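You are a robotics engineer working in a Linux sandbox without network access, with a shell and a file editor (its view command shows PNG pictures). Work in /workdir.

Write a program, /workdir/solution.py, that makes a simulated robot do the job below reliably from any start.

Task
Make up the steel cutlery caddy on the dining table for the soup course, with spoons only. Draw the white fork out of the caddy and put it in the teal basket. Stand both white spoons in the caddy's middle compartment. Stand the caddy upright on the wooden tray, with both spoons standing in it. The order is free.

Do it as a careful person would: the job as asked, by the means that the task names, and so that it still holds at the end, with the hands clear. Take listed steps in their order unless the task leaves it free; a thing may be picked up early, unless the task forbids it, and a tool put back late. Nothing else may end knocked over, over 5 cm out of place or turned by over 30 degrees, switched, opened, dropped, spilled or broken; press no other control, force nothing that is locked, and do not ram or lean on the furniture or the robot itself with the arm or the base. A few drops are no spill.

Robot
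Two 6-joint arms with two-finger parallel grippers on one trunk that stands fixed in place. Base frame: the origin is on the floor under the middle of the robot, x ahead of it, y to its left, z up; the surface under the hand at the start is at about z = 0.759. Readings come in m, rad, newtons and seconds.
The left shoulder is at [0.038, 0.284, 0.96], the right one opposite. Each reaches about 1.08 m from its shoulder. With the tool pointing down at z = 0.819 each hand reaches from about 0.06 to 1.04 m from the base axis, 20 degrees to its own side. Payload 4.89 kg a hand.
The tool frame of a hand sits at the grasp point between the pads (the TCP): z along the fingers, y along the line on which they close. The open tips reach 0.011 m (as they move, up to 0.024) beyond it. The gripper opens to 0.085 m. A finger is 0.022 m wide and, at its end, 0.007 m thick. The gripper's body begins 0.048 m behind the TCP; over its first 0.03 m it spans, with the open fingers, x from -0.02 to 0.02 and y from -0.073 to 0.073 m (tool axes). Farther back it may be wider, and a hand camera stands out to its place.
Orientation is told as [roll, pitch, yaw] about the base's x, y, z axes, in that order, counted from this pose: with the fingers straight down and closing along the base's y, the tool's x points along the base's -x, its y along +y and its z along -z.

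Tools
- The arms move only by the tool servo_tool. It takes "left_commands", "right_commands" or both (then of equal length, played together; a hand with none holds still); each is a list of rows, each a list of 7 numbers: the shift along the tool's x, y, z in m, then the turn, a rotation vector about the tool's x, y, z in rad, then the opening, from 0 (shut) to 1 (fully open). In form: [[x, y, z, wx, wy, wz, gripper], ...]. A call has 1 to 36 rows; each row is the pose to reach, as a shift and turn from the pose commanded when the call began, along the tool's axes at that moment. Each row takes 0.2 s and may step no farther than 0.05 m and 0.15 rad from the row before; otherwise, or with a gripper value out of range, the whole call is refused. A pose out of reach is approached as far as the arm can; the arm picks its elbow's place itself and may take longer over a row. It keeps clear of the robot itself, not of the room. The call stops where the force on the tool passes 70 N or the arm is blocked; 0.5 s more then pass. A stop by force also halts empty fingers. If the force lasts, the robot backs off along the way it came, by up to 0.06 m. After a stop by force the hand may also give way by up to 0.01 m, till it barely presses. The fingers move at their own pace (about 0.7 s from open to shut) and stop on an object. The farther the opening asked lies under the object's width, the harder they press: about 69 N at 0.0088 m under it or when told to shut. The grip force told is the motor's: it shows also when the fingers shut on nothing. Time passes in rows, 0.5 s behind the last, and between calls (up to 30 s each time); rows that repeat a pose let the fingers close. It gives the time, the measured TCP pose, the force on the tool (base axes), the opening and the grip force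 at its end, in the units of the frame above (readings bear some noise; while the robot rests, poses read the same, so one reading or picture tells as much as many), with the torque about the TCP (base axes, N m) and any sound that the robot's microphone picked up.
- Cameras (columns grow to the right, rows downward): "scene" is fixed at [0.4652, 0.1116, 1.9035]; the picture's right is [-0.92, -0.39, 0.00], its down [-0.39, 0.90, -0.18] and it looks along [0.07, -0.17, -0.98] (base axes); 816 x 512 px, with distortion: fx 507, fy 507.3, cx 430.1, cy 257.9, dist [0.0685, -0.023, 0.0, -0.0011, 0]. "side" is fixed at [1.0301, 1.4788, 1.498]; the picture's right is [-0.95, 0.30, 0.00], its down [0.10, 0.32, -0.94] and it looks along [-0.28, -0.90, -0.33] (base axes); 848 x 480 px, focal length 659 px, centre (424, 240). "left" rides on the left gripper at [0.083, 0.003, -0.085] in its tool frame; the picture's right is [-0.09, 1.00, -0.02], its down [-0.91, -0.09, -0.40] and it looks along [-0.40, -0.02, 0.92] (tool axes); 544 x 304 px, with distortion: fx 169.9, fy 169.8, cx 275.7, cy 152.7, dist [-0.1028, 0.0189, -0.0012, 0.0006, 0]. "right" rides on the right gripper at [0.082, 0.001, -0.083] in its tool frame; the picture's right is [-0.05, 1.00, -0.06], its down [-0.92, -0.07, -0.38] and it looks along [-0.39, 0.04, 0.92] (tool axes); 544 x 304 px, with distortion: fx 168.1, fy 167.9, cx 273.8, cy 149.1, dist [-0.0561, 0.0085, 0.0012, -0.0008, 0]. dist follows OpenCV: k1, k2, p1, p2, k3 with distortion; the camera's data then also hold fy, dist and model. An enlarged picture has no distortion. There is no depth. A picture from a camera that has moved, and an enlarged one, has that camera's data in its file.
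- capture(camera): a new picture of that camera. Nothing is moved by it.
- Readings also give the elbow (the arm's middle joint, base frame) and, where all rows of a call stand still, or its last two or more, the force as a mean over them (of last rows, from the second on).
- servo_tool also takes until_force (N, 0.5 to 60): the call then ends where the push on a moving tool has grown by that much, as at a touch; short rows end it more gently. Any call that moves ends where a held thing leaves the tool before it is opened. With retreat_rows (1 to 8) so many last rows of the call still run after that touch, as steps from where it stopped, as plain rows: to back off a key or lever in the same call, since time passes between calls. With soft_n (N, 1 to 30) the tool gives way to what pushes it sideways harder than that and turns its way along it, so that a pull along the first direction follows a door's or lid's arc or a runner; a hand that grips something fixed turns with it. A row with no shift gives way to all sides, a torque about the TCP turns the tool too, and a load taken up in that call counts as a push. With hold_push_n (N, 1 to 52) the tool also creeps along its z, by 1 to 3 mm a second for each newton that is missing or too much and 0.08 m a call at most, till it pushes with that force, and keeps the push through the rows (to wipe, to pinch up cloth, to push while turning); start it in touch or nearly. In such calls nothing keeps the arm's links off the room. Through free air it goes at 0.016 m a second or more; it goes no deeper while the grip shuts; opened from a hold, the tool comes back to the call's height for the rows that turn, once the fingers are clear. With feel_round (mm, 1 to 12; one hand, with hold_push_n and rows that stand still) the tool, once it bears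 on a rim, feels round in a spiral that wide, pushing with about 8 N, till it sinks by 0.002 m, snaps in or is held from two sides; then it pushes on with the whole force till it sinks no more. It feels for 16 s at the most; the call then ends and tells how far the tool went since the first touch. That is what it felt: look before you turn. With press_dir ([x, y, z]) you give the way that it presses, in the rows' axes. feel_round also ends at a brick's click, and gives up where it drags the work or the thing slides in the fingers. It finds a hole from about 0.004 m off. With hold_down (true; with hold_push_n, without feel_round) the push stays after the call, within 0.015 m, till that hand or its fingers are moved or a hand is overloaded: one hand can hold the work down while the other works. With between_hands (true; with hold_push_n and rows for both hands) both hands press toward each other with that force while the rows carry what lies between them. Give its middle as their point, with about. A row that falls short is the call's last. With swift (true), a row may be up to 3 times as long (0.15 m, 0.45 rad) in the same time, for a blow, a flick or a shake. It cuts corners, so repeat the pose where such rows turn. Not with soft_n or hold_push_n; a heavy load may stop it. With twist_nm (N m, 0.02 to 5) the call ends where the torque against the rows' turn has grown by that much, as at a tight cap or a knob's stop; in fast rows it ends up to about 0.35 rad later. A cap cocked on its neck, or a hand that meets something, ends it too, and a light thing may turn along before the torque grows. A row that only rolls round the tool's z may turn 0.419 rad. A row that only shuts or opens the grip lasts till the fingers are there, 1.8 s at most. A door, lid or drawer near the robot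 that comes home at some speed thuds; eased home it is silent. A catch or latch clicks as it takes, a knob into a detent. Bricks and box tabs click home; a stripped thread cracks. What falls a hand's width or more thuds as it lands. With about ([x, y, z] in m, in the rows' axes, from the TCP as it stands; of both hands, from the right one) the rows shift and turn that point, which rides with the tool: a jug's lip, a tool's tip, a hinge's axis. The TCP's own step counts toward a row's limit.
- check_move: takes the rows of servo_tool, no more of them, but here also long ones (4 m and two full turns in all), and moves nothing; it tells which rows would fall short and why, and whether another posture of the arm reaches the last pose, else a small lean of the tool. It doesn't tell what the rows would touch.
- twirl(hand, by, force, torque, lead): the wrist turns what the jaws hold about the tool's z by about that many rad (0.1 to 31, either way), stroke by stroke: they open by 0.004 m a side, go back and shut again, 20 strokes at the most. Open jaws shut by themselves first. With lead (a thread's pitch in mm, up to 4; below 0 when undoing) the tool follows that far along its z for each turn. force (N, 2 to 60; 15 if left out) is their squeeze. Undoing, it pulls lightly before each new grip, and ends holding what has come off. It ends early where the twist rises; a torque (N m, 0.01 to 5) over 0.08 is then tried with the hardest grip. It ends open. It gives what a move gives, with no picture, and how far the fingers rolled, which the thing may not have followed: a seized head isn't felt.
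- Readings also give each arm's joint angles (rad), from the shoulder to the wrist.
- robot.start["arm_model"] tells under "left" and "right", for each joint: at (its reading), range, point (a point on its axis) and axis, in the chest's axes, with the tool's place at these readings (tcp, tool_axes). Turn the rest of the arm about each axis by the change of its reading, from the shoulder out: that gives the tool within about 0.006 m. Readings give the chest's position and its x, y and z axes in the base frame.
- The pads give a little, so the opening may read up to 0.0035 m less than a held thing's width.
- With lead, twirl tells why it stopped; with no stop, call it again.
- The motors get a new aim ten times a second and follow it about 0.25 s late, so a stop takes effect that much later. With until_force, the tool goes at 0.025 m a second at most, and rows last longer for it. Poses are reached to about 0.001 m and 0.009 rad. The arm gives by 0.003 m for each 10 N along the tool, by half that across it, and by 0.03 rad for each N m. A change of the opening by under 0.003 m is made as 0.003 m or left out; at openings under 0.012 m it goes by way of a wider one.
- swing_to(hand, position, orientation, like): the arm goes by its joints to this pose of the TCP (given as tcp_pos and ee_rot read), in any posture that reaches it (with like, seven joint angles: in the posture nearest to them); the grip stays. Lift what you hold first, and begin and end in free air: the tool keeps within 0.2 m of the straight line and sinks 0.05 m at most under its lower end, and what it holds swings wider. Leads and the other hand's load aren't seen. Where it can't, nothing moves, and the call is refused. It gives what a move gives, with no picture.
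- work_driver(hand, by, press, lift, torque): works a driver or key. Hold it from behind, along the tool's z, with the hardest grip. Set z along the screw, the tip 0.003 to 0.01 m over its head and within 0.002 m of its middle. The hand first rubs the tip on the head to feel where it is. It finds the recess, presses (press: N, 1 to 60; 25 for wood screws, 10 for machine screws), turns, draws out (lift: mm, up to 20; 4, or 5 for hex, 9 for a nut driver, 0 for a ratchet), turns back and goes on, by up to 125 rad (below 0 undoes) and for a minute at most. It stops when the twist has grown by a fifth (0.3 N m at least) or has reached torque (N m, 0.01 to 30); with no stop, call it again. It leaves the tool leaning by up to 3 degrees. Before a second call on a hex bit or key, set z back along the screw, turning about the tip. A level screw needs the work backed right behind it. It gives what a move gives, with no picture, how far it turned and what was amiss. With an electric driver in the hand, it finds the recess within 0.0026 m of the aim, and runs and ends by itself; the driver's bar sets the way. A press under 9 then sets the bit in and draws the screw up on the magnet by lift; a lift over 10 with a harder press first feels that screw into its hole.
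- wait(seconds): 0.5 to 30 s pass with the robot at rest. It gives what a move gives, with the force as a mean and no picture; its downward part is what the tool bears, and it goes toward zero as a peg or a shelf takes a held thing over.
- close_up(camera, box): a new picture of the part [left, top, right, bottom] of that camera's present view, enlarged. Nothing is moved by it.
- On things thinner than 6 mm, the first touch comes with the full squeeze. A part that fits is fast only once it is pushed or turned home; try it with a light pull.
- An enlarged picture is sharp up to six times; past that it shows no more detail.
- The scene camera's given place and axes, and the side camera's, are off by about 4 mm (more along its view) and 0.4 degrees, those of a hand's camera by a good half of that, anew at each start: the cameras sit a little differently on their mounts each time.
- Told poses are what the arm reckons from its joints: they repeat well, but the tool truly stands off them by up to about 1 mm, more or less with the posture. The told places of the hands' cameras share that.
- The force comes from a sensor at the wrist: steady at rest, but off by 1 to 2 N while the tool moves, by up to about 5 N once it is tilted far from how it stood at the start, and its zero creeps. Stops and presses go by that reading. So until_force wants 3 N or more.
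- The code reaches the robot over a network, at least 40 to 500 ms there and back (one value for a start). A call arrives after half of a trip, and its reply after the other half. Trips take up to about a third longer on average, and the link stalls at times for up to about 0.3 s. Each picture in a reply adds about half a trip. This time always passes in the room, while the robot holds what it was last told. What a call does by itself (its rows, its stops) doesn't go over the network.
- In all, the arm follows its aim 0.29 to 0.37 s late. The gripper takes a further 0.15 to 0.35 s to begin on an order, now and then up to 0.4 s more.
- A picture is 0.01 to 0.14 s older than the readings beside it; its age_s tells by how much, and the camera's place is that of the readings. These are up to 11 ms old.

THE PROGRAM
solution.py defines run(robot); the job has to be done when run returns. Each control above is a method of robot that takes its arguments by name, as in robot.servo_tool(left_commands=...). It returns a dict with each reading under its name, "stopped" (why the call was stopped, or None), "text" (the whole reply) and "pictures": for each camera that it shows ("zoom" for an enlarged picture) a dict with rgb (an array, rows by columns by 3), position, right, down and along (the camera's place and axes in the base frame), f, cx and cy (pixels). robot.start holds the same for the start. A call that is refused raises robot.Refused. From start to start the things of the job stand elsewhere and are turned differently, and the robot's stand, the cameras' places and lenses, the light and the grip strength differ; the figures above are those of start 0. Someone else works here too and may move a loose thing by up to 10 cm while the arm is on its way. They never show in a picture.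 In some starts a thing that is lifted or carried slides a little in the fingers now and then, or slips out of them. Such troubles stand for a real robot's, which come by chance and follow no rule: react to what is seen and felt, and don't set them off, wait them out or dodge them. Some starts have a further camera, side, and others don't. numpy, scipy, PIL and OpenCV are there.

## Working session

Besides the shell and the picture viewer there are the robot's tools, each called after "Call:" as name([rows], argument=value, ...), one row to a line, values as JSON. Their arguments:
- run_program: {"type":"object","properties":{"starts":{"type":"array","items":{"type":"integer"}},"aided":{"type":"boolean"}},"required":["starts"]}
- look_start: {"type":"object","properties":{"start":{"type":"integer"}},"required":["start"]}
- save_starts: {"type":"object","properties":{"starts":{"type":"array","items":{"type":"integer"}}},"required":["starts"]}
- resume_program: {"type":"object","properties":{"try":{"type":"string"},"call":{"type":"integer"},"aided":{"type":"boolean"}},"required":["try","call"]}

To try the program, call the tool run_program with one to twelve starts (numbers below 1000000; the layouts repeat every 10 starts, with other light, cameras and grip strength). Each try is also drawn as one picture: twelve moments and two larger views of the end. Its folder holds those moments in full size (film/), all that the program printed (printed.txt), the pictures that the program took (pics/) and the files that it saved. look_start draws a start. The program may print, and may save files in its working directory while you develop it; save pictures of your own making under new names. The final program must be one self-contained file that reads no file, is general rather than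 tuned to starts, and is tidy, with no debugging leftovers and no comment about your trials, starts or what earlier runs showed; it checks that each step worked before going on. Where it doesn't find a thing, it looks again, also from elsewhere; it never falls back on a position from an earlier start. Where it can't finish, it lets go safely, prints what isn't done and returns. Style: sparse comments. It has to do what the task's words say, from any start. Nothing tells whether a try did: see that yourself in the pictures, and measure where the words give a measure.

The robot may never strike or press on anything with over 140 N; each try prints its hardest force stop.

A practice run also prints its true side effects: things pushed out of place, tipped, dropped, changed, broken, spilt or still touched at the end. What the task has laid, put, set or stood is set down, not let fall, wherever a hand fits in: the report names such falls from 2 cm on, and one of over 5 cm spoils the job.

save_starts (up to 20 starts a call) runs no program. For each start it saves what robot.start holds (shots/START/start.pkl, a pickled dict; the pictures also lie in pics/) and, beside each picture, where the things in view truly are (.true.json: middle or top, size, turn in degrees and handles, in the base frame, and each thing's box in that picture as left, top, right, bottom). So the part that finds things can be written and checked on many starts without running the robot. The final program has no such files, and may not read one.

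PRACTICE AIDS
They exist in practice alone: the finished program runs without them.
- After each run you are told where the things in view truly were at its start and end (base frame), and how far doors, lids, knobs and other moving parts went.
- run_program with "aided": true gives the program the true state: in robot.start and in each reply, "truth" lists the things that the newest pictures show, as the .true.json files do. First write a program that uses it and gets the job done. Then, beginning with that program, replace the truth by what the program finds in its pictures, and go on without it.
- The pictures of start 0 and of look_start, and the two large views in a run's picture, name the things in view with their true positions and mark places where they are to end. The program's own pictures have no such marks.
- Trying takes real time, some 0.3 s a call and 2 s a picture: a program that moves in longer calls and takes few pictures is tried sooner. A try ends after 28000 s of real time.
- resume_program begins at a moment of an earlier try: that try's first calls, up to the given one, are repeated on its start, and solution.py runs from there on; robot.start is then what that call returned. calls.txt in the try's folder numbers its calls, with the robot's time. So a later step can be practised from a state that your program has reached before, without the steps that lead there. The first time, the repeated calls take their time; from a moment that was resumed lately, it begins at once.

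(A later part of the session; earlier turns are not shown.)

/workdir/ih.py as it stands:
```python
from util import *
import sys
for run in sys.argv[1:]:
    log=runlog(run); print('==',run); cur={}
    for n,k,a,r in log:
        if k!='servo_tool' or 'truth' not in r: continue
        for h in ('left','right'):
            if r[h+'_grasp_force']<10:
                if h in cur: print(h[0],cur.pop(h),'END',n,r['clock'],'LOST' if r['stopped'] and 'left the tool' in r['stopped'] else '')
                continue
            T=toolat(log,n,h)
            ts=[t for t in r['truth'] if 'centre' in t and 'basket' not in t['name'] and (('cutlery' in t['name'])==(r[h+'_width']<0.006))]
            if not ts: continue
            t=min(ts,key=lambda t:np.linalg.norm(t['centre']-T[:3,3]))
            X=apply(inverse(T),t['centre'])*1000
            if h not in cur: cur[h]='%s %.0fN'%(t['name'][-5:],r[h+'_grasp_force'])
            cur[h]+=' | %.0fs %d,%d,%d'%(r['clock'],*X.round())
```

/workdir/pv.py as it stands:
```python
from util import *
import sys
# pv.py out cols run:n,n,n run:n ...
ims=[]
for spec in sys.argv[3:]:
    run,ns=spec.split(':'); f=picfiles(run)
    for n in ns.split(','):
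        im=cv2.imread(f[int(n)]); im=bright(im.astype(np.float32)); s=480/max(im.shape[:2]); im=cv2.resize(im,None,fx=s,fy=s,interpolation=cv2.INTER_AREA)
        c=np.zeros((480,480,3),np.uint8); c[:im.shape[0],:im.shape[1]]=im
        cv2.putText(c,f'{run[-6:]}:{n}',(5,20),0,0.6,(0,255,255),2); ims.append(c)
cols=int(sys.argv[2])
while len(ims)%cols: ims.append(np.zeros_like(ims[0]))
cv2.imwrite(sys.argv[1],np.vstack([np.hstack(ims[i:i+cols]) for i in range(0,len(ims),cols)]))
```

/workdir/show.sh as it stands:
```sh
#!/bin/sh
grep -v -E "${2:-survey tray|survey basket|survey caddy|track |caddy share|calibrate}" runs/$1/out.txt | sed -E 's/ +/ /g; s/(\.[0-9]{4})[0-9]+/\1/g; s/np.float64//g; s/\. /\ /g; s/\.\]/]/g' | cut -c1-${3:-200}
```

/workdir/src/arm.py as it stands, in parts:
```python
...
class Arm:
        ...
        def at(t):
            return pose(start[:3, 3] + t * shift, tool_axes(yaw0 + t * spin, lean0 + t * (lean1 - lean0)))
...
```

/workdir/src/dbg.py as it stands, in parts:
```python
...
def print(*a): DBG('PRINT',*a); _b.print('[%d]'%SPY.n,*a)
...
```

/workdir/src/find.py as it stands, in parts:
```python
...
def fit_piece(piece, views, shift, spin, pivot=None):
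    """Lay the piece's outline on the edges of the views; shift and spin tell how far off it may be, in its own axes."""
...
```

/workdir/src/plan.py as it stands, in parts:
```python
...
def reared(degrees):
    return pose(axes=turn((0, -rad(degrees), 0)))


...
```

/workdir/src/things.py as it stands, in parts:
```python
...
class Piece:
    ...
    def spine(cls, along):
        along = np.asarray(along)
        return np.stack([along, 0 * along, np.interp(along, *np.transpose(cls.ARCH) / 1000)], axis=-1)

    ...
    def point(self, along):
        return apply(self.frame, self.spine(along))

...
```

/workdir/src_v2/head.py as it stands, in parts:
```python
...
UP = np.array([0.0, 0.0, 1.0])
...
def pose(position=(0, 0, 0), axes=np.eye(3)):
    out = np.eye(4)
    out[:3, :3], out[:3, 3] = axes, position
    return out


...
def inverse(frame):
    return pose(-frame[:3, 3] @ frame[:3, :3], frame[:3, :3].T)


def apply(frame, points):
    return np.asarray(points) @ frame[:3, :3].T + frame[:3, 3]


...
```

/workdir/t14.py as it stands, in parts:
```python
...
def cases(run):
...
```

Call:
run_program(starts=[100,111,112,113,114,115,116,117,38,109], aided=true)

```text
start 100: the program ran to its end; ended at 368 s after 195 calls; force stops 0; side effects: none; picture: runs/017_start100/film.png
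truly, at the start (base frame, m): plastic fork middle [0.586, -0.031, 0.847], turned -11.0 degrees; slotted basket middle [0.442, -0.295, 0.817], turned 130.0 degrees; plastic spoon middle [0.293, -0.051, 0.765], turned -99.0 degrees; middle caddy compartment top [0.596, 0.03, 0.769], turned -116.0 degrees; plastic spoon middle [0.419, 0.171, 0.765], turned -139.0 degrees; cutlery caddy middle [0.596, 0.03, 0.822], turned -116.0 degrees; tray top [0.861, 0.034, 0.768], turned 89.0 degrees
truly, at the end (base frame, m): plastic fork middle [0.433, -0.278, 0.769], turned -19.0 degrees; slotted basket middle [0.442, -0.295, 0.817], turned 130.0 degrees; plastic spoon middle [0.867, 0.015, 0.856], turned -88.0 degrees; middle caddy compartment top [0.864, 0.033, 0.777], turned -91.0 degrees; plastic spoon middle [0.844, 0.011, 0.855], turned -101.0 degrees; cutlery caddy middle [0.864, 0.033, 0.83], turned -91.0 degrees; tray top [0.861, 0.034, 0.768], turned 89.0 degrees
[195] Done.

start 111: the program ran to its end; ended at 400 s after 218 calls; force stops 0; side effects: none; picture: runs/017_start111/film.png
truly, at the start (base frame, m): plastic fork middle [0.849, -0.08, 0.848], turned -43.0 degrees; slotted basket middle [0.925, -0.308, 0.817], turned -144.0 degrees; plastic spoon middle [0.522, -0.045, 0.765], turned 142.0 degrees; middle caddy compartment top [0.874, -0.023, 0.769], turned -134.0 degrees; plastic spoon middle [0.701, 0.097, 0.765], turned 136.0 degrees; cutlery caddy middle [0.874, -0.023, 0.822], turned -134.0 degrees; tray top [1.022, 0.229, 0.769], turned -51.0 degrees
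truly, at the end (base frame, m): plastic fork middle [0.944, -0.291, 0.77], turned -114.0 degrees; slotted basket middle [0.925, -0.306, 0.817], turned -144.0 degrees; plastic spoon middle [1.052, 0.232, 0.857], turned 42.0 degrees; middle caddy compartment top [1.028, 0.229, 0.779], turned -141.0 degrees; plastic spoon middle [1.041, 0.241, 0.857], turned 43.0 degrees; cutlery caddy middle [1.028, 0.229, 0.832], turned -141.0 degrees; tray top [1.022, 0.229, 0.769], turned -51.0 degrees
[190] Looking again: no hand gets there to have a look.
[203] No spoon is found that a hand can take now.
[218] Done.

start 112: the program ran to its end; ended at 497 s after 234 calls; force stops 0; side effects: none; picture: runs/017_start112/film.png
truly, at the start (base frame, m): plastic fork middle [0.81, -0.191, 0.851], turned 70.0 degrees; slotted basket middle [0.331, -0.214, 0.82], turned 85.0 degrees; plastic spoon middle [0.551, -0.154, 0.768], turned 89.0 degrees; middle caddy compartment top [0.748, -0.19, 0.772], turned -21.0 degrees; plastic spoon middle [0.495, 0.062, 0.768], turned -133.0 degrees; cutlery caddy middle [0.748, -0.19, 0.825], turned -21.0 degrees; tray top [1.022, -0.073, 0.771], turned -90.0 degrees
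truly, at the end (base frame, m): plastic fork middle [0.329, -0.239, 0.772], turned 53.0 degrees; slotted basket middle [0.33, -0.214, 0.82], turned 85.0 degrees; plastic spoon middle [0.99, -0.204, 0.852], turned -173.0 degrees; middle caddy compartment top [0.997, -0.215, 0.78], turned 0.0 degrees; plastic spoon middle [1.004, -0.216, 0.852], turned 1.0 degrees; cutlery caddy middle [0.997, -0.215, 0.833], turned 0.0 degrees; tray top [1.022, -0.073, 0.771], turned -90.0 degrees
[63] Looking again: the fork did not go down into its place.
[234] Done.

start 113: the program ran to its end; ended at 442 s after 203 calls; force stops 0; side effects: none; picture: runs/017_start113/film.png
truly, at the start (base frame, m): plastic fork middle [0.675, 0.169, 0.843], turned -98.0 degrees; slotted basket middle [0.488, -0.309, 0.813], turned 147.0 degrees; plastic spoon middle [0.564, -0.161, 0.761], turned 169.0 degrees; middle caddy compartment top [0.736, 0.176, 0.765], turned 170.0 degrees; plastic spoon middle [0.423, 0.044, 0.761], turned -115.0 degrees; cutlery caddy middle [0.736, 0.176, 0.818], turned 170.0 degrees; tray top [0.97, -0.19, 0.764], turned 171.0 degrees
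truly, at the end (base frame, m): plastic fork middle [0.506, -0.323, 0.766], turned 178.0 degrees; slotted basket middle [0.491, -0.308, 0.813], turned 148.0 degrees; plastic spoon middle [0.978, -0.171, 0.846], turned 5.0 degrees; middle caddy compartment top [0.967, -0.188, 0.774], turned 171.0 degrees; plastic spoon middle [0.971, -0.2, 0.844], turned -37.0 degrees; cutlery caddy middle [0.967, -0.188, 0.827], turned 171.0 degrees; tray top [0.97, -0.19, 0.764], turned 171.0 degrees
[111] Looking again: the spoon has been moved.
[203] Done.

start 114: the program ran to its end; ended at 325 s after 168 calls; force stops 0; side effects: none; picture: runs/017_start114/film.png
truly, at the start (base frame, m): plastic fork middle [0.709, -0.155, 0.851], turned 18.0 degrees; slotted basket middle [0.528, -0.293, 0.82], turned 104.0 degrees; plastic spoon middle [0.473, 0.044, 0.769], turned -81.0 degrees; middle caddy compartment top [0.671, -0.106, 0.772], turned -72.0 degrees; plastic spoon middle [0.333, 0.13, 0.769], turned 60.0 degrees; cutlery caddy middle [0.671, -0.106, 0.825], turned -72.0 degrees; tray top [0.939, -0.056, 0.772], turned -73.0 degrees
truly, at the end (base frame, m): plastic fork middle [0.535, -0.316, 0.773], turned 72.0 degrees; slotted basket middle [0.528, -0.293, 0.82], turned 104.0 degrees; plastic spoon middle [0.958, -0.061, 0.853], turned 53.0 degrees; middle caddy compartment top [0.94, -0.055, 0.781], turned 47.0 degrees; plastic spoon middle [0.935, -0.06, 0.853], turned -132.0 degrees; cutlery caddy middle [0.94, -0.055, 0.834], turned 47.0 degrees; tray top [0.939, -0.056, 0.772], turned -73.0 degrees
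[168] Done.

start 115: the program ran to its end; ended at 433 s after 220 calls; force stops 0; side effects: none; picture: runs/017_start115/film.png
truly, at the start (base frame, m): plastic fork middle [0.635, -0.277, 0.844], turned -53.0 degrees; slotted basket middle [0.559, -0.426, 0.813], turned 15.0 degrees; plastic spoon middle [0.658, 0.089, 0.761], turned -48.0 degrees; middle caddy compartment top [0.669, -0.225, 0.765], turned -143.0 degrees; plastic spoon middle [0.382, 0.142, 0.761], turned 69.0 degrees; cutlery caddy middle [0.669, -0.225, 0.818], turned -143.0 degrees; tray top [1.02, -0.283, 0.764], turned 84.0 degrees
truly, at the end (base frame, m): plastic fork middle [0.541, -0.429, 0.765], turned 46.0 degrees; slotted basket middle [0.559, -0.426, 0.813], turned 15.0 degrees; plastic spoon middle [0.97, -0.34, 0.845], turned 85.0 degrees; middle caddy compartment top [0.968, -0.347, 0.773], turned -96.0 degrees; plastic spoon middle [0.982, -0.356, 0.845], turned -97.0 degrees; cutlery caddy middle [0.968, -0.347, 0.826], turned -96.0 degrees; tray top [1.02, -0.283, 0.764], turned 84.0 degrees
[127] Looking again: the fingers did not close on the spoon as they should.
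[220] Done.

start 116: the program ran to its end; ended at 551 s after 229 calls; force stops 0; side effects: none; picture: runs/017_start116/film.png
truly, at the start (base frame, m): plastic fork middle [0.733, -0.066, 0.855], turned 118.0 degrees; slotted basket middle [0.427, -0.164, 0.825], turned 80.0 degrees; plastic spoon middle [0.756, 0.093, 0.773], turned -149.0 degrees; middle caddy compartment top [0.692, -0.103, 0.777], turned 22.0 degrees; plastic spoon middle [0.495, 0.227, 0.773], turned 65.0 degrees; cutlery caddy middle [0.692, -0.103, 0.83], turned 22.0 degrees; tray top [1.029, 0.056, 0.777], turned -87.0 degrees
truly, at the end (base frame, m): plastic fork middle [0.432, -0.142, 0.776], turned 114.0 degrees; slotted basket middle [0.428, -0.164, 0.825], turned 79.0 degrees; plastic spoon middle [1.044, 0.132, 0.861], turned 4.0 degrees; middle caddy compartment top [1.028, 0.129, 0.787], turned 3.0 degrees; plastic spoon middle [1.034, 0.119, 0.856], turned -37.0 degrees; cutlery caddy middle [1.028, 0.129, 0.84], turned 3.0 degrees; tray top [1.029, 0.056, 0.777], turned -87.0 degrees
[61] Looking again: the fork did not go down into its place.
[99] Looking again: the fork has slipped out of the fingers.
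[138] Looking again: the spoon has slipped out of the fingers.
[229] Done.

start 117: the program ran to its end; ended at 420 s after 232 calls; force stops 0; side effects: none; picture: runs/017_start117/film.png
truly, at the start (base frame, m): plastic fork middle [0.676, 0.077, 0.853], turned 85.0 degrees; slotted basket middle [0.468, -0.148, 0.822], turned 40.0 degrees; plastic spoon middle [0.567, 0.251, 0.77], turned -92.0 degrees; middle caddy compartment top [0.616, 0.062, 0.774], turned -5.0 degrees; plastic spoon middle [0.332, 0.205, 0.77], turned -86.0 degrees; cutlery caddy middle [0.616, 0.062, 0.827], turned -5.0 degrees; tray top [0.898, 0.152, 0.774], turned 100.0 degrees
truly, at the end (base frame, m): plastic fork middle [0.454, -0.167, 0.775], turned 70.0 degrees; slotted basket middle [0.468, -0.148, 0.822], turned 40.0 degrees; plastic spoon middle [0.903, 0.158, 0.848], turned -22.0 degrees; middle caddy compartment top [0.902, 0.158, 0.783], turned -79.0 degrees; plastic spoon middle [0.922, 0.17, 0.855], turned 100.0 degrees; cutlery caddy middle [0.902, 0.158, 0.836], turned -79.0 degrees; tray top [0.898, 0.152, 0.774], turned 100.0 degrees
[67] Looking again: the spoon has been moved.
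[232] Done.

start 38: the program ran to its end; ended at 369 s after 200 calls; force stops 0; side effects: none; picture: runs/017_start38/film.png
truly, at the start (base frame, m): plastic fork middle [0.559, -0.409, 0.855], turned -81.0 degrees; slotted basket middle [0.346, -0.232, 0.824], turned -132.0 degrees; plastic spoon middle [0.542, 0.011, 0.772], turned 14.0 degrees; middle caddy compartment top [0.613, -0.38, 0.776], turned -172.0 degrees; plastic spoon middle [0.339, -0.021, 0.772], turned -112.0 degrees; cutlery caddy middle [0.613, -0.38, 0.829], turned -172.0 degrees; tray top [0.907, -0.264, 0.775], turned 87.0 degrees
truly, at the end (base frame, m): plastic fork middle [0.364, -0.229, 0.776], turned 37.0 degrees; slotted basket middle [0.346, -0.232, 0.824], turned -132.0 degrees; plastic spoon middle [0.909, -0.252, 0.856], turned 85.0 degrees; middle caddy compartment top [0.908, -0.259, 0.785], turned -93.0 degrees; plastic spoon middle [0.923, -0.268, 0.856], turned -93.0 degrees; cutlery caddy middle [0.908, -0.259, 0.838], turned -93.0 degrees; tray top [0.907, -0.264, 0.775], turned 87.0 degrees
[34] Looking again: the fork has slipped out of the fingers.
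[200] Done.

start 109: the program ran to its end; ended at 466 s after 240 calls; force stops 0; side effects: none; picture: runs/017_start109/film.png
truly, at the start (base frame, m): plastic fork middle [0.823, -0.189, 0.839], turned -47.0 degrees; slotted basket middle [0.637, -0.21, 0.808], turned -51.0 degrees; plastic spoon middle [0.406, 0.061, 0.756], turned -125.0 degrees; middle caddy compartment top [0.852, -0.134, 0.76], turned -138.0 degrees; plastic spoon middle [0.488, -0.047, 0.756], turned -34.0 degrees; cutlery caddy middle [0.852, -0.134, 0.813], turned -138.0 degrees; tray top [0.81, 0.302, 0.76], turned 8.0 degrees
truly, at the end (base frame, m): plastic fork middle [0.623, -0.205, 0.761], turned -48.0 degrees; slotted basket middle [0.637, -0.21, 0.808], turned -51.0 degrees; plastic spoon middle [0.81, 0.298, 0.835], turned -117.0 degrees; middle caddy compartment top [0.811, 0.302, 0.769], turned -172.0 degrees; plastic spoon middle [0.812, 0.305, 0.835], turned -46.0 degrees; cutlery caddy middle [0.811, 0.302, 0.822], turned -172.0 degrees; tray top [0.81, 0.302, 0.76], turned 8.0 degrees
[34] Looking again: the fork has slipped out of the fingers.
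[189] Looking again: the caddy has slipped out of the fingers.
[240] Done.
```

```bash
cd /workdir && grep -h "in basket" runs/017*/out.txt | awk '{printf "%.2f/%d ", $5, $6}'; echo; F='s/\[ ?[01]\.[0-9]+ +-?[0-9.]+ +[0-9.]+ ?\]//'; for r in 112 116; do echo == $r; ./show.sh 017_start$r "survey|caddy share|calibrate|contents|check_move|gone|caddy \[|guesses|servo_tool|track" 150 | sed -E "$F" | awk '/examined spoon/{exit} {print}'; done; echo == 111;  ./show.sh 017_start111 "survey|calibrate|check_move|gone|track|guesses|servo_tool|recheck|at grasp|gripped" 170 | sed -E "$F" | tail -32
```

```text
0.98/2277 0.92/2258 0.94/2509 0.94/3454 0.96/2744 0.96/2621 0.98/2962 0.99/2715 0.90/2931 0.87/2666 
== 112
[17 24s] standing head[-59 -40 131] foot[-58 7 10] fork m0.72  tilt 68 up 0.37 err head[-1 0 -1] foot[-1 1 1] true tilt 69
[18 24s] plan 2.81 right pad [90 1 14] tilt 42 roll -6 open 0.018 lean 26 -> 33 slack 1.11 0.33 spot [-91 48 4] yaw -34 elev 14 face 1
[22 43s] recheck fork m0.76  tilt 68 up 0.38 err head[-0 0 -2] foot[-0 1 1] true tilt 69
[25 49s] recheck fork m0.77  tilt 68 up 0.38 err head[ 1 1 -3] foot[ 1 1 -0] true tilt 69
[27 57s] at grasp False [ 0.0435 -0.4289 -0.3221] [ 0 -1 -0.4]
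[28 59s] gripped 0.0091 24.4 0.0095 [ 0.0435 -0.3289 -0.1221] [-0.07 -0.91 -0.41]
[34 66s] in hand fork m0.58  tilt 63 up 0.46 err head[ 1 -1 -9] foot[2 2 7] true tilt 70
[34 66s] not lowering ((0.0110), (0.0296)) 
[39 70s] in hand fork m0.58  tilt 63 up 0.45 err head[ 2 -1 -9] foot[2 2 6] true tilt 70
[41 79s] lowered False 0.0903 [-0.8 -0.5 0.2]
[47 84s] in hand fork m0.61  tilt 66 up 0.41 err head[-1 0 -7] foot[-0 1 3] true tilt 70
[49 92s] lowered False 0.0886 [-0.4 -0.5 -0.1]
[55 97s] in hand fork m0.58  tilt 73 up 0.29 err head[-6 1 3] foot[-6 1 -5] true tilt 70
[55 97s] not lowering ((0.0079), (0.0088)) 
[61 103s] in hand fork m0.55  tilt 75 up 0.26 err head[-9 1 3] foot[-8 0 -7] true tilt 70
[63 112s] lowered False 0.0787 [-0.6 -0.7 0 ]
[63 112s] PRINT Looking again: the fork did not go down into its place.
[67 126s] lowered False -0.0020 [ 0 -0.8 -0.1]
[68 128s] released 0.0141 0.014 [ 0.19 -0.59 -0.17]
[83 153s] standing head[-67 -31 115] foot[-37 39 10] fork m0.76  tilt 53 up 0.60 err head[-1 2 -1] foot[-1 0 -1] true tilt 53
[84 153s] plan 4.25 right pad [92 1 16] tilt 42 roll -6 open 0.018 lean 11 -> 33 slack 1.09 0.34 spot [-91 48 4] yaw -34 elev 14 face 1
[88 168s] recheck fork m0.78  tilt 52 up 0.61 err head[-0 2 -2] foot[-0 2 1] true tilt 53
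[91 174s] recheck fork m0.77  tilt 51 up 0.62 err head[-1 3 -2] foot[-1 3 2] true tilt 53
[93 181s] at grasp False [-0.3676 0.465 0.5285] [ 0.3 -0.4 -0.1]
[94 183s] gripped 0.0091 26.1 0.0095 [-0.2676 0.365 0.6285] 
[99 190s] in hand fork m0.72  tilt 52 up 0.61 err head[-1 2 -2] foot[-1 2 2] true tilt 53
[101 203s] lowered True -0.0002 
[103 205s] released 0.0141 0.014 
[121 235s] in basket 0.9414 3454.9999
== 116
[17 24s] standing head[ 50 40 130] foot[ 56 -10 10] fork m0.66  tilt 67 up 0.39 err head[-1 -0 -2] foot[-1 -0 -1] true tilt 67
[18 24s] plan 5.58 right pad [87 -1 17] tilt 42 roll 6 open 0.017 lean 25 -> 33 slack 0.94 0.58 spot [-91 -44 4] yaw 34 elev 14 face 1
[22 48s] recheck fork m0.71  tilt 66 up 0.41 err head[-2 -2 -1] foot[-2 -1 1] true tilt 67
[25 54s] recheck fork m0.68  tilt 66 up 0.40 err head[-1 -2 -2] foot[-1 -1 -0] true tilt 67
[27 62s] at grasp False [-0.0367 -0.9375 0.9183] 
[28 64s] gripped 0.0087 75.7 0.0088 [-0.2367 -1.1375 1.1183] [2.05 0.14 3.05]
[34 71s] in hand fork m0.62  tilt 70 up 0.34 err head[ 2 -0 -25] foot[ 6 -0 9] true tilt 85
[36 85s] lowered True 0.0226 [-1.7 -1 0.4]
[41 91s] in hand fork m0.65  tilt 12 up 0.88 err head[ -6 14 -35] foot[10 -3 26] true tilt 40
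[42 99s] lowered True 0.0139 [-1.9 -1.4 1.5]
[47 105s] in hand fork m0.62  tilt 16 up 0.90 err head[ -3 11 -32] foot[ 7 -1 18] true tilt 39
[48 113s] lowered True 0.0116 [-1.7 -1.1 2 ]
[54 118s] in hand fork m0.61  tilt 15 up 0.85 err head[ -5 13 -33] foot[ 7 -2 22] true tilt 40
[55 128s] lowered True 0.0094 [-2.1 -0.9 0.9]
[60 133s] in hand fork m0.63  tilt 15 up 0.86 err head[ -3 11 -31] foot[ 7 -3 20] true tilt 38
[61 141s] lowered True 0.0088 [-1.8 -0.8 1.5]
[61 141s] PRINT Looking again: the fork did not go down into its place.
[64 150s] not lowering ((0.0040), (0.0094)) [ 0.1391 0.1797 -0.0043]
[66 159s] released 0.0141 0.014 
[82 186s] standing head[ 45 39 128] foot[ 60 -13 10] fork m0.66  tilt 65 up 0.42 err head[-2 -1 -2] foot[-2 1 1] true tilt 66
[83 186s] plan 7.61 right pad [130 0 9] tilt 24 roll 0 open 0.038 lean 42 -> 25 slack 0.99 0.67 spot [-91 -49 4] yaw 37 elev 17 face 1
[87 228s] recheck fork m0.71  tilt 64 up 0.42 err head[-2 -2 -1] foot[-2 -1 3] true tilt 66
[90 233s] recheck fork m0.69  tilt 64 up 0.42 err head[-1 -2 -2] foot[-1 -1 2] true tilt 66
[92 241s] at grasp False [-0.1611 0.5549 0.3092] [ 2.1 0 -0.3]
[93 243s] gripped 0.0232 34.5 0.0252 [-0.1611 0.2549 0.6092] [ 2.28 -0.37 0.29]
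[98 250s] in hand fork m0.78  tilt 56 up 0.54 err head[ 2 -1 -2] foot[ 2 -4 -2] true tilt 56
[99 254s] lowered True 0.1738 [ 2.3 -0.7 0 ]
[99 254s] PRINT Looking again: the fork has slipped out of the fingers.
[116 282s] in basket 0.9908 2715.9999
== 111
[97 182s] contents [505, 1272, 912] ['0.00', '0.36', '0.14'] 0.8223
[97 182s] standing head[ 33 1 136] foot[2 2 9] spoon m0.82  tilt 72 up 0.31 err head[-2 -1 -3] foot[-2 -0 1] true tilt 74
[100 191s] examined spoon m0.84  tilt 0 up 1.00 err head[-1 -2 0] foot[-1 -0 0] true tilt 0
[103 193s] examined spoon m0.83  tilt -0 up 1.00 err head[-2 -2 0] foot[-2 -0 0] true tilt 0
[106 193s] plan 6.14 right pad [90 0 15] tilt 48 roll 0 open 0.023 lean 48 -> 33 slack 0.46 0.85 spot [ 4 -18 15] yaw 0 elev 81 face 1
[119 229s] in hand spoon m0.87  tilt 77 up 0.23 err head[ 4 -0 -3] foot[4 0 8] true tilt 82
[120 237s] lowered True -0.0002 [-0.5 3 -0.3]
[122 239s] released 0.0144 0.0144 [-0.7 2.71 -1.14]
[139 266s] caddy share 0.8699 0.9727
[139 266s] contents [1128, 2132, 1728] ['0.00', '0.31', '0.15'] 0.7778
[139 266s] contents [753, 917, 833] ['0.00', '0.15', '0.10'] 0.5613
[139 266s] standing head[ 27 -13 138] foot[ 5 -14 9] spoon m0.78  tilt 76 up 0.24 err head[-2 -1 -2] foot[-2 -2 2] true tilt 78
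[139 266s] standing head[ 39 4 129] foot[ -8 -14 9] spoon m0.56  tilt 71 up -0.32 err head[-6 1 -6] foot[ -5 -14 -9] true tilt 63
[142 279s] plan 2.94 left pad [ 8 43 102] tilt -30 roll 0 open 0.018 lean 30 -> 30 slack 0.46 0.31 spot [0 0 9] yaw -90 elev 0 face 1
[155 306s] in hand 0.62 strayed 0.0075 tilt 2.6 caddy  39 err [ 0.7 4.6 -0.2] 0.4deg
[157 313s] lowered True 0.0015 [-1.7 3.1 -3.1]
[159 315s] released 0.014 0.014 [-0.77 2.03 -0.61]
[175 336s] caddy share 0.1816 0.3542
[190 347s] PRINT Looking again: no hand gets there to have a look.
[203 363s] caddy share 0.8273 0.7321
[203 363s] contents [1142, 2397, 2597] ['0.00', '0.37', '0.18'] 0.7623
[203 363s] contents [740, 964, 1185] ['0.00', '0.14', '0.16'] 0.6018
[203 363s] standing head[ 29 -13 137] foot[ 3 -13 9] spoon m0.76  tilt 75 up 0.26 err head[-1 -1 -1] foot[-1 0 5] true tilt 77
[203 363s] standing head[ 46 4 134] foot[ 33 -29 9] spoon m0.60  tilt 77 up -0.14 err head[ 3 0 -8] foot[ 15 -32 -43] true tilt 63
[203 363s] PRINT No spoon is found that a hand can take now.
[216 387s] caddy share 0.8040 0.7168
[216 387s] contents [1133, 2390, 2597] ['0.00', '0.40', '0.19'] 0.7994
[216 387s] contents [720, 956, 1178] ['0.00', '0.17', '0.17'] 0.5489
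[216 387s] standing head[ 29 -13 137] foot[ 2 -13 9] spoon m0.80  tilt 74 up 0.27 err head[-2 -1 -1] foot[-2 -0 5] true tilt 77
[216 387s] standing head[ 44 5 134] foot[8 2 9] spoon m0.55  tilt 78 up -0.19 err head[ 2 1 -7] foot[ 4 1 -23] true tilt 63
[218 400s] END [('plastic fork', 0), ('plastic spoon', 77), ('plastic spoon', 63)] cpu 55
[218 400s] PRINT Done.
```

```bash
cd /workdir && F='s/\[ ?[01]\.[0-9]+ +-?[0-9.]+ +[0-9.]+ ?\]//'; grep -E "^\[(39|40|41) " runs/017_start112/out.txt | grep servo | cut -c1-330; ./show.sh 017_start115 "survey|caddy share|calibrate|contents|check_move|gone|guesses|track" 170 | sed -E "$F" | awk -F'[][ ]' '$2>=112 && $2<=160' | cut -c1-150;  echo; ./show.sh 017_start109 "survey tray|survey basket|calibrate|contents|check_move|gone|guesses" 170 | awk -F'[][ ]' '$2>=175' | cut -c1-170; grep -h -E "in hand 0|gripped 0.00[1-5]" runs/017*/out.txt runs/016*/out.txt | sed -E 's/ +/ /g' | sed -E "$F" | cut -c1-110
```

```text
[40 78s]     servo_tool right hand out of reach, approached as far as the arm can: row 22 (row 22: the arm would meet the robot's body; short by 0.006 m and 0.0 rad)
[41 79s]     servo_tool right hand out of reach, approached as far as the arm can: row 1 (row 1: the arm would meet the robot's body; short by 0.009 m and 0.0 rad)
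[112 206s] examined spoon m0.90  tilt 0 up 1.00 err head[-0 -0 -1] foot[-0 -0 -1] true tilt 0
[115 210s] examined spoon m0.88  tilt -0 up 1.00 err head[ 0 -0 0] foot[ 0 -0 0] true tilt 0
[118 216s] plan 7.17 right pad [90 0 15] tilt 42 roll 0 open 0.023 lean 42 -> 33 slack 0.54 0.24 spot [-4 18 15] yaw 180 elev 75 face 1
[119 216s] plan 13.72 right pad [84 0 7] tilt -0 roll 0 open 0.024 lean 0 -> 0 slack 0.92 0.77 spot [478 -54 754] yaw 99 elev 0 face 1
[121 225s] recheck spoon m0.87  tilt -0 up 1.00 err head[-0 -1 0] foot[-0 -0 0] true tilt 0
[123 233s] recheck spoon m0.88  tilt 0 up 1.00 err head[-2 0 1] foot[-2 0 1] true tilt 0
[125 239s] at grasp False [ 0.1671 0.008 -0.1095] 
[126 241s] gripped 0.0045 0.0 0.0092 [ 0.2671 0.008 -0.0095] [0 0.21 0.22]
[127 243s] PRINT Looking again: the fingers did not close on the spoon as they should.
[142 265s] standing head[ 29 0 127] foot[-28 -2 10] spoon m0.73  tilt 60 up 0.49 err head[-2 0 -1] foot[-2 0 0] true tilt 61
[145 276s] examined spoon m0.84  tilt 0 up 1.00 err head[-1 1 -0] foot[-1 0 -1] true tilt 0
[148 278s] examined spoon m0.79  tilt -0 up 1.00 err head[-1 1 -0] foot[-1 0 -0] true tilt 0
[149 278s] plan 5.27 right pad [90 0 16] tilt 54 roll 0 open 0.023 lean 54 -> 21 slack 0.78 0.31 spot [-4 18 10] yaw 180 elev 75 face 1
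[152 287s] recheck spoon m0.86  tilt -0 up 1.00 err head[ 1 0 -0] foot[ 1 -0 0] true tilt 0
[154 295s] recheck spoon m0.83  tilt -1 up 1.00 err head[1 0 0] foot[ 1 -0 1] true tilt 0
[156 301s] at grasp False [ 0.3564 0.005 -0.0913] [ 1.4 0.9 -0.6]
[157 304s] gripped 0.0105 69.8 0.0096 [ 0.2564 0.105 -0.1913] [ 1.35 1.14 -0.48]

[176 324s] caddy share 0.9497 0.9626
[176 324s] survey caddy [ 0.854 -0.136 0.75 ] 43 err [-0.2 0.6 -0.4] 0.1deg
[176 324s] standing head[ 28 -24 126] foot[-28 -10 10] spoon m0.76 [ 0.891 -0.135 0.877] tilt 60 up 0.50 err head[-2 -1 -2] foot[-2 -0 1] true tilt 61
[176 324s] standing head[ 28 8 127] foot[-28 1 10] spoon m0.76 [ 0.869 -0.112 0.877] tilt 61 up 0.48 err head[-2 -0 -1] foot[-2 -1 2] true tilt 62
[179 337s] plan 3.06 left pad [-28 10 96] tilt 0 roll 0 open 0.018 lean 15 -> 15 slack 0.21 1.15 spot [0 0 9] yaw 0 elev 0 face 1
[181 343s] track left 0.98 caddy [ 0.854 -0.137 0.75 ] 43 err [-0.2 -0 -0.6] 0.0deg
[183 348s] track left 0.89 caddy [ 0.854 -0.137 0.75 ] 43 err [-0.2 -0.3 -0.7] 0.1deg
[185 353s] at grasp False [-0.0274 -0.0553 0.0797] [-0.7 0.7 -2.2]
[186 356s] gripped 0.0028 55.3 0.003 [-0.0274 -0.0553 -0.0203] [-0.77 0.79 -2.23]
[189 361s] servo_tool stopped in row 9 (left hand): the held thing left the tool; the commanded pose is now the measured one
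[189 361s] PRINT Looking again: the caddy has slipped out of the fingers.
[205 387s] caddy share 0.8533 0.9279
[205 387s] survey caddy [ 0.824 -0.057 0.751] 35 err [-0.3 0.1 0 ] 0.4deg
[205 387s] standing head[-17 -25 115] foot[24 39 10] spoon m0.74 [ 0.825 -0.087 0.866] tilt 50 up 0.64 err head[-1 -1 -1] foot[-1 -1 0] true tilt 51
[205 387s] standing head[ 29 21 128] foot[-25 14 10] spoon m0.60 [ 0.835 -0.023 0.878] tilt 61 up 0.48 err head[-0 2 -1] foot[-0 -1 -2] true tilt 61
[208 401s] plan 2.64 left pad [ 0 43 100] tilt -0 roll 0 open 0.018 lean 0 -> 0 slack 0.43 1.00 spot [0 0 9] yaw 0 elev 0 face 1
[210 407s] track left 0.82 caddy [ 0.824 -0.057 0.75 ] 35 err [-0.4 -0.4 -0.5] 0.3deg
[212 411s] track left 0.86 caddy [ 0.823 -0.058 0.75 ] 35 err [-0.6 -0.6 -0.7] 0.2deg
[214 416s] at grasp False [0.4148 0.1653 0.9336] [ 0 -1.5 0 ]
[215 419s] gripped 0.0038 56.5 0.004 [0.4148 0.1653 0.9336] [-0.53 -0.56 0.04]
[219 427s] track scene 0.93 tray [0.811 0.302 0.75 ] 8 err [ 0.5 -0.2 -0.6] 0.4deg
[220 427s] in hand 0.65 strayed 0.0096 tilt 3.6 caddy [0.808 0.308 0.817] 8 err [-2.7 5.9 2.1] -0.0deg
[221 431s] servo_tool stopped in row 13 (left hand): the force on the tool changed by as much as was asked; the commanded pose now lies on the row's line, as far along as
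[221 431s] lowered True 0.0096 [ 0.8 -0.5 -1.8]
[223 434s] released 0.014 0.014 [ 0.49 -0.59 -0.45]
[238 453s] caddy share 0.8520 0.9464
[238 453s] survey caddy [0.811 0.302 0.759] 8 err [ 0.2 0.2 -0.4] 0.0deg
[238 453s] standing head[ 17 -20 118] foot[-25 38 10] spoon m0.83 [0.831 0.284 0.877] tilt 52 up 0.61 err head[-1 -0 -1] foot[-1 -1 -1] true tilt 52
[238 453s] standing head[-18 -27 118] foot[25 32 10] spoon m0.83 [0.797 0.273 0.877] tilt 52 up 0.61 err head[-1 0 -1] foot[-1 1 -1] true tilt 52
[240 466s] END [('plastic fork', 0), ('plastic spoon', 52), ('plastic spoon', 52)] cpu 70
[240 466s] PRINT Done.
[124 221s] gripped 0.0041 50.7 0.004 [-0.0927 0.1163 0.1239] [-0.63 -0.01 -0.24]
[129 228s] in hand 0.93 strayed 0.0108 tilt 2.4 caddy  89 err [ 4.3 2.3 -2.1] -0.2deg
[186 356s] gripped 0.0028 55.3 0.003 [-0.0274 -0.0553 -0.0203] [-0.77 0.79 -2.23]
[215 419s] gripped 0.0038 56.5 0.004  [-0.53 -0.56 0.04]
[220 427s] in hand 0.65 strayed 0.0096 tilt 3.6 caddy  8 err [-2.7 5.9 2.1] -0.0deg
[150 299s] gripped 0.004 79.8 0.004 [ 0.0687 0.2006 -0.1752] [-1.51 1.67 0.4 ]
[155 306s] in hand 0.62 strayed 0.0075 tilt 2.6 caddy  39 err [ 0.7 4.6 -0.2] 0.4deg
[208 444s] gripped 0.0042 52.5 0.004 [-0.225 -0.0339 0.4036] [-0.88 0.59 0.65]
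[213 451s] in hand 0.90 strayed 0.0055 tilt 0.5 caddy  180 err [ 0.2 0.7 -1.4] -0.4deg
[177 387s] gripped 0.004 34.0 0.004 [ 0.5215 0.2833 -0.1656] 
[182 396s] in hand 0.96 strayed 0.0033 tilt 1.1 caddy  171 err [-0.9 -2.3 -0.8] 1.0deg
[142 271s] gripped 0.004 64.0 0.004 [-0.1411 0.1994 0.5373] [-0.64 -0.56 1.57]
[147 282s] in hand 0.90 strayed 0.0010 tilt 0.4 caddy  -133 err [-0.9 0.2 -1.5] -0.1deg
[126 241s] gripped 0.0045 0.0 0.0092 [ 0.2671 0.008 -0.0095] [0. 0.21 0.22]
[194 379s] gripped 0.0039 80.6 0.004  [0.11 0.25 0.79]
[199 386s] in hand 0.88 strayed 0.0028 tilt 0.9 caddy  84 err [ 0.6 -1.8 -1.7] -0.0deg
[203 490s] gripped 0.0042 87.9 0.004 [ 0.1497 -0.1046 -0.5841] [-1.7 0.93 -0.14]
[208 500s] in hand 0.78 strayed 0.0056 tilt 1.0 caddy  3 err [ 2.2 -2. -1.3] -0.2deg
[206 371s] gripped 0.004 54.9 0.004 [-0.3171 0.1026 0.0456] [-0.63 -0.41 -0.12]
[211 379s] in hand 0.71 strayed 0.0096 tilt 0.4 caddy  100 err [ 0.2 0.7 -1.2] -0.4deg
[174 316s] gripped 0.0038 19.9 0.004  [-0.36 -0.81 -0.37]
[179 324s] in hand 0.91 strayed 0.0020 tilt 0.7 caddy  87 err [ 0.9 -1.3 -2.3] 0.3deg
[360 598s] gripped 0.0041 51.2 0.004  [-0.35 -0.5 0.52]
[365 604s] in hand 0.91 strayed 0.0076 tilt 3.7 caddy  89 err [ 6.7 1.6 -2.1] 0.0deg
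[269 536s] gripped 0.0039 53.9 0.004  [-1.73 0.76 0.6 ]
[274 543s] in hand 0.72 strayed 0.0088 tilt 1.2 caddy  39 err [ 1.8 0.8 -0.2] -0.1deg
[139 275s] gripped 0.0041 68.4 0.004  [ 0.59 -0.48 1.4 ]
[144 282s] in hand 0.79 strayed 0.0065 tilt 2.1 caddy  -180 err [ 4.1 4.2 -1.9] 0.1deg
[167 282s] gripped 0.0041 70.9 0.004  [ 0.76 -0.03 0.53]
[172 291s] in hand 0.97 strayed 0.0040 tilt 0.9 caddy  171 err [ 0.1 -3. -1.4] 0.4deg
[143 294s] gripped 0.0039 67.2 0.004 [-0.2958 0.1411 -0.4736] [-0.2 0. 0.13]
[148 304s] in hand 0.87 strayed 0.0033 tilt 1.5 caddy  -12 err [-1.4 -2.9 0.2] 0.6deg
[182 332s] gripped 0.004 70.4 0.004 [-0.4132 -0.1142 0.2902] [-1.2 1.6 0.05]
[205 372s] gripped 0.004 70.2 0.004 [ 0.6326 0.0362 -0.1951] [-0.36 -0.16 -0.21]
[210 379s] in hand 0.75 strayed 0.0020 tilt 0.0 caddy  54 err [-0.7 -0.1 -0.3] -0.2deg
[151 308s] gripped 0.004 75.8 0.004 [-0.072 0.2114 0.265 ] [-0.35 -0.01 0.77]
[156 317s] in hand 0.68 strayed 0.0013 tilt 0.6 caddy  -57 err [ 1.2 1.6 -2.1] 0.2deg
[233 446s] gripped 0.004 64.3 0.004  [0.13 0.2 0.23]
[238 454s] in hand 0.76 strayed 0.0074 tilt 1.1 caddy  101 err [-1.8 1.4 -0.9] 0.0deg
[290 512s] gripped 0.0038 56.7 0.004 [ 0.1467 -0.8916 -0.2346] [-0.05 -0.48 0.35]
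[295 521s] in hand 0.93 strayed 0.0082 tilt 0.6 caddy  9 err [ 0.5 0.7 -0.7] 0.5deg
```

```bash
cd /workdir && cat > t16.py <<'EOF'
from t14 import *
for run in sys.argv[1:]:
    for n,held,true,tool,v in cases(run):
        if true.frame[2,0]<0.75: continue
        pivot=apply(inverse(held.frame)@tool,0.017*UP)[0]; P=pose(held.spine(pivot))
        pitch=lambda p:np.degrees(np.arcsin((inverse(held.frame)@p.frame)[2,0]))
        fe=lambda p:((p.point(0.)-true.point(0.))@true.frame[:3,:3]*1000).round().astype(int)
        fs=[fit_piece(held.at(held.frame@P@reared(d)@inverse(P)),[v],(0.003,0.001,0.001),(0.06,0.06,0.03),pivot) for d in (0,-13,13,26)]
        b=max(fs,key=lambda p:p.match-0.15*np.linalg.norm(p.frame[:3,0]-held.frame[:3,0]))
        if held.NAME=='fork' or max(np.abs(fe(b)).max(),np.abs(fe(held)).max())>5: print(run[-3:],n,held.NAME,'true %3.0f'%pitch(true),'prior',fe(held),'best',fe(b),' '.join('%3.0f:%.2f'%(pitch(f),f.match) for f in fs))
EOF
export OMP_NUM_THREADS=1; (python3 t16.py 017_start100 017_start111 017_start112 017_start113 017_start109 > /tmp/a.txt 2>&1 & python3 t16.py 017_start114 017_start115 017_start116 017_start117 017_start38 016_start106 > /tmp/b.txt 2>&1; wait); cat /tmp/a.txt /tmp/b.txt; python3 pv.py v/a.png 3 017_start112:33 017_start116:34 017_start111:119
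```

```text
100 34 fork true  -0 prior [ 1  1 -1] best [ 0 -1  5]  -3:0.71 -11:0.64   2:0.68  12:0.63
112 34 fork true   1 prior [-1 -1  3] best [-1  0  3]  -0:0.58 -12:0.54   3:0.59  22:0.52
112 39 fork true   1 prior [ 0 -1  3] best [-2  0  0]   1:0.53 -14:0.49   3:0.52  19:0.42
112 47 fork true   1 prior [-1 -2  3] best [-4 -1 -1]   1:0.51 -14:0.47   2:0.50  23:0.41
112 55 fork true   1 prior [-1 -2  4] best [-2  0  1]   2:0.55  -8:0.54   5:0.55  25:0.48
112 61 fork true   1 prior [ 0 -2  3] best [-8 -1 -7]  -3:0.51 -13:0.52   5:0.54  25:0.43
112 99 fork true  -0 prior [-1 -3  0] best [-2  1  1]  -1:0.68  -4:0.68   3:0.68  15:0.62
112 143 spoon true  -0 prior [-1  0  0] best [ 1  2 11]  -7:0.75  -9:0.75  11:0.75  20:0.73
112 181 spoon true   0 prior [ 0 -2  0] best [-8 -3 -7]  -2:0.82  -6:0.78   3:0.84  18:0.74
113 79 spoon true  -1 prior [-4  0 -2] best [0 0 6]  -5:0.75  -8:0.75  -3:0.71  21:0.63
113 149 spoon true   0 prior [-2  0  1] best [-8  0 -3]   2:0.82 -11:0.67   2:0.82  22:0.72
109 33 fork true  -7 prior [ 2  2 -9] best [-6 -1  0]  -6:0.33 -17:0.33   9:0.32  28:0.26
109 70 spoon true  -1 prior [-4 -2 -2] best [4 2 6]  -3:0.80  -6:0.81  -1:0.77  18:0.70
114 33 fork true   1 prior [-1 -1 -2] best [-1 -2  5]  -4:0.63  -7:0.63   4:0.61  17:0.53
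114 75 spoon true  -1 prior [ 0  0 -1] best [-10  -4  -7]  -5:0.71 -10:0.71   2:0.80  16:0.65
114 116 spoon true  -0 prior [0 1 0] best [-6  0  2]  -3:0.75  -9:0.73  -2:0.75  17:0.67
115 33 fork true   1 prior [ 0 -2  2] best [-5  1  0]  -3:0.61 -11:0.59   0:0.61  21:0.51
115 38 fork true   1 prior [ 0 -2  1] best [-3  1  2]  -1:0.60  -9:0.58   1:0.60  21:0.51
115 44 fork true   1 prior [-1 -1  1] best [-7  1 -3]  -1:0.61 -10:0.58   2:0.62  17:0.52
115 89 spoon true  -0 prior [-1  0  1] best [1 0 8]  -5:0.70  -8:0.69  -2:0.69  24:0.63
115 163 spoon true  -1 prior [ 0  2 -1] best [-10   3  -7]  -4:0.65 -17:0.67   2:0.70  22:0.60
115 168 spoon true  -1 prior [ 0  1 -1] best [ 8  0 16]  -7:0.69 -11:0.70   4:0.66  23:0.64
116 34 fork true  18 prior [-8  0 18] best [-4 -2 -1]  -0:0.49 -10:0.45  13:0.58  24:0.57
116 98 fork true  -3 prior [ 7  2 -7] best [ 2  3 25]  -5:0.62 -12:0.66  10:0.43  19:0.44
116 137 spoon true   0 prior [-3  0  1] best [ 3  0 10]  -4:0.70  -9:0.77  -4:0.82  21:0.68
116 175 spoon true  -1 prior [-5 -2 -1] best [ 2 -1  9]  -5:0.85  -9:0.83  -3:0.84  20:0.72
117 34 fork true   0 prior [-2 -1  0] best [ 5 -1  8]  -3:0.77  -5:0.80   3:0.79  12:0.69
117 141 spoon true   0 prior [-1  1  0] best [ 4  0 12]  -7:0.86  -9:0.87  -4:0.85  19:0.72
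t38 32 fork true  -3 prior [-2  1 -6] best [-1  2  1]  -4:0.74  -6:0.69  -1:0.69  16:0.67
t38 72 spoon true  -0 prior [ 0  1 -2] best [1 1 6]  -5:0.80 -10:0.81  -3:0.79  23:0.63
t38 148 spoon true  -1 prior [ 0 -1 -1] best [-8  1 -4]  -3:0.76  -9:0.79   1:0.79  19:0.72
106 32 fork true   5 prior [-3 -1  8] best [-1 -3  0]   5:0.82  -5:0.67   5:0.82  23:0.72
106 36 fork true   5 prior [-3  0  8] best [-1 -2  0]   5:0.80  -5:0.66   8:0.80  21:0.73
106 123 spoon true  -1 prior [0 0 0] best [-6  0 -1]   0:0.79 -18:0.69   0:0.78  19:0.75
```

View /workdir/v/a.png

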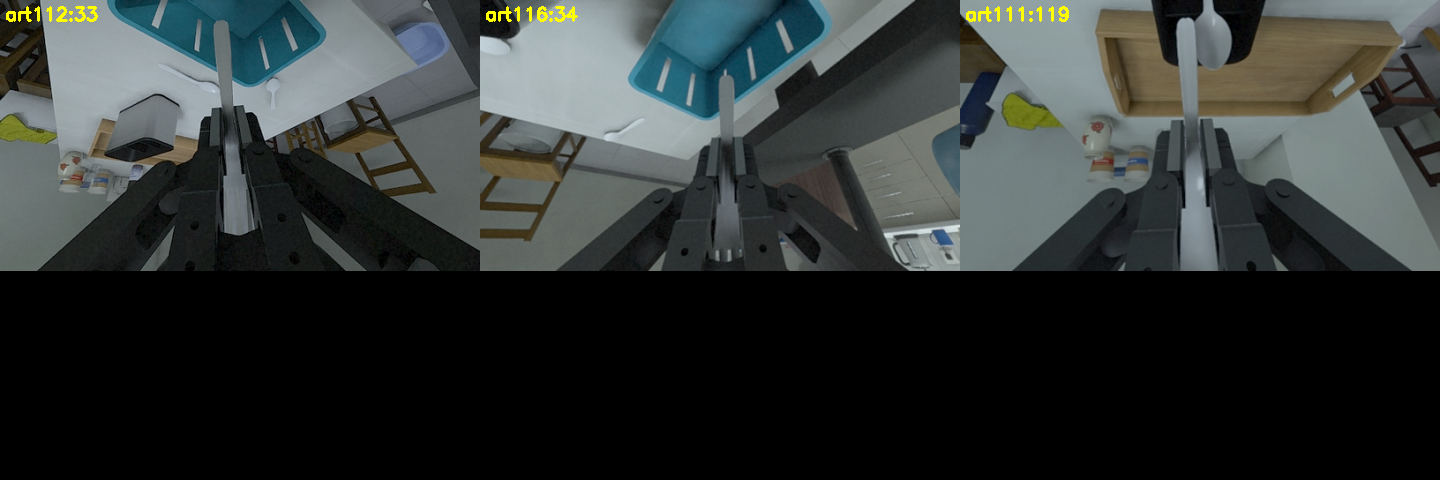

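```bash
cd /workdir && sed -i 's/(0.003,0.001,0.001),(0.06,0.06,0.03),pivot) for d in (0,-13,13,26)/(0.0008,0.0006,0.0005),(0.02,0.07,0.03),pivot) for d in (0,-15,15,30)/; s/if held.NAME==.fork. or max/if max/' t16.py && export OMP_NUM_THREADS=1; (python3 t16.py 017_start100 017_start111 017_start112 017_start113 017_start109 015_start39 015_start32 > /tmp/a.txt 2>&1 & python3 t16.py 017_start114 017_start115 017_start116 017_start117 017_start38 016_start106 > /tmp/b.txt 2>&1; wait); cat /tmp/a.txt /tmp/b.txt; ./show.sh 017_start111 "survey|calibrate|check_move|gone|track|guesses" 170 | awk -F'[][ ]' '$2>=106 && $2<=121'; python3 ih.py 017_start116 | head -8
```

```text
100 34 fork true  -0 prior [ 1  1 -1] best [ 0 -1  6]  -4:0.64 -17:0.54   4:0.61  13:0.59
112 143 spoon true  -0 prior [-1  0  0] best [-1  2  9]  -6:0.73 -19:0.69  12:0.67  17:0.66
109 33 fork true  -7 prior [ 2  2 -9] best [ 1 -1 23]  -8:0.29 -20:0.32  12:0.27  29:0.27
t39 149 spoon true  -4 prior [-2  1 -6] best [-2 -2  1]  -4:0.67 -18:0.65  -3:0.66  25:0.60
t32 85 spoon true  -5 prior [-3  0 -7] best [-5  2  0]  -5:0.75  -7:0.72   3:0.70  30:0.71
114 116 spoon true  -0 prior [0 1 0] best [-1 -1  9]  -5:0.74  -6:0.73   2:0.69  19:0.64
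115 168 spoon true  -1 prior [ 0  1 -1] best [0 1 7]  -5:0.67 -23:0.68  -4:0.66  21:0.55
116 34 fork true  18 prior [-8  0 18] best [ -7  -4 -15]  -1:0.41 -17:0.39  16:0.51  22:0.52
116 98 fork true  -3 prior [ 7  2 -7] best [ 6 -3  7]  -6:0.59 -10:0.59  10:0.38  19:0.42
117 141 spoon true   0 prior [-1  1  0] best [0 0 8]  -5:0.83  -6:0.84  -4:0.82  21:0.67
117 179 spoon true  -1 prior [ 1  0 -1] best [ 1 -3  9]  -7:0.72  -7:0.72   7:0.66  18:0.65
t38 32 fork true  -3 prior [-2  1 -6] best [-2  2 -1]  -3:0.69  -5:0.69  -2:0.68  14:0.67
106 32 fork true   5 prior [-3 -1  8] best [-1 -3  0]   5:0.81  -5:0.66   6:0.80  25:0.68
106 36 fork true   5 prior [-3  0  8] best [-2 -2 -1]   2:0.73  -9:0.57   6:0.78  20:0.70
[106 193s] plan 6.14 right pad [90 0 15] tilt 48 roll 0 open 0.023 lean 48 -> 33 slack 0.46 0.85 spot [ 4 -18 15] yaw 0 elev 81 face 1
[109 206s] recheck spoon m0.86 [ 0.482 -0.014 0.77 ] tilt -0 up 1.00 err head[-1 1 1] foot[-1 3 1] true tilt 0
[111 214s] recheck spoon m0.82 [ 0.482 -0.013 0.77 ] tilt -1 up 1.00 err head[ 0 -1 1] foot[0 2 2] true tilt 0
[113 219s] at grasp False [-0.5064 0.3622 0.2068] [-0.9 0.4 0.5]
[114 221s] gripped 0.0104 50.3 0.0096 [-0.5064 0.3622 0.2068] [-1.08 0.73 0.56]
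[119 229s] in hand spoon m0.87 [ 0.901 -0.022 1.033] tilt 77 up 0.23 err head[ 4 -0 -3] foot[4 0 8] true tilt 82
[120 237s] servo_tool stopped in row 30 (right hand): the force on the tool changed by as much as was asked; the commanded pose now lies on the row's line, as far along a
[120 237s] lowered True -0.0002 [-0.5 3 -0.3]
== 017_start116
r  fork 76N | 64s -3,0,28 | 68s -3,0,15 | 71s -3,0,15 | 80s -3,0,15 | 85s -4,0,15 | 89s -3,0,14 | 91s -3,0,15 | 99s -5,0,14 | 103s -4,0,15 | 105s -4,0,14 | 113s -5,0,15 | 117s -4,0,15 | 118s -4,0,15 | 128s -4,0,15 | 131s -4,0,15 | 133s -5,0,14 | 141s -4,0,15 | 147s -4,0,14 | 150s -4,0,15 | 157s -4,0,15 END 66 159.1 
r  fork 34N | 243s 60,-2,35 | 246s 59,-2,35 | 250s 59,-3,37 END 99 253.8 LOST
l spoon 62N | 323s -1,0,33 | 328s -3,0,32 | 331s -4,1,31 END 138 336.0 LOST
l spoon 65N | 407s -2,-1,34 | 412s -1,-1,32 | 416s -2,0,33 | 420s -6,0,30 | 429s -6,1,30 END 178 431.6 
l caddy 88N | 490s 27,-43,45 | 494s 27,-43,45 | 500s 28,-42,48 | 505s 29,-42,49 | 507s 29,-42,48 END 212 511.1 
```

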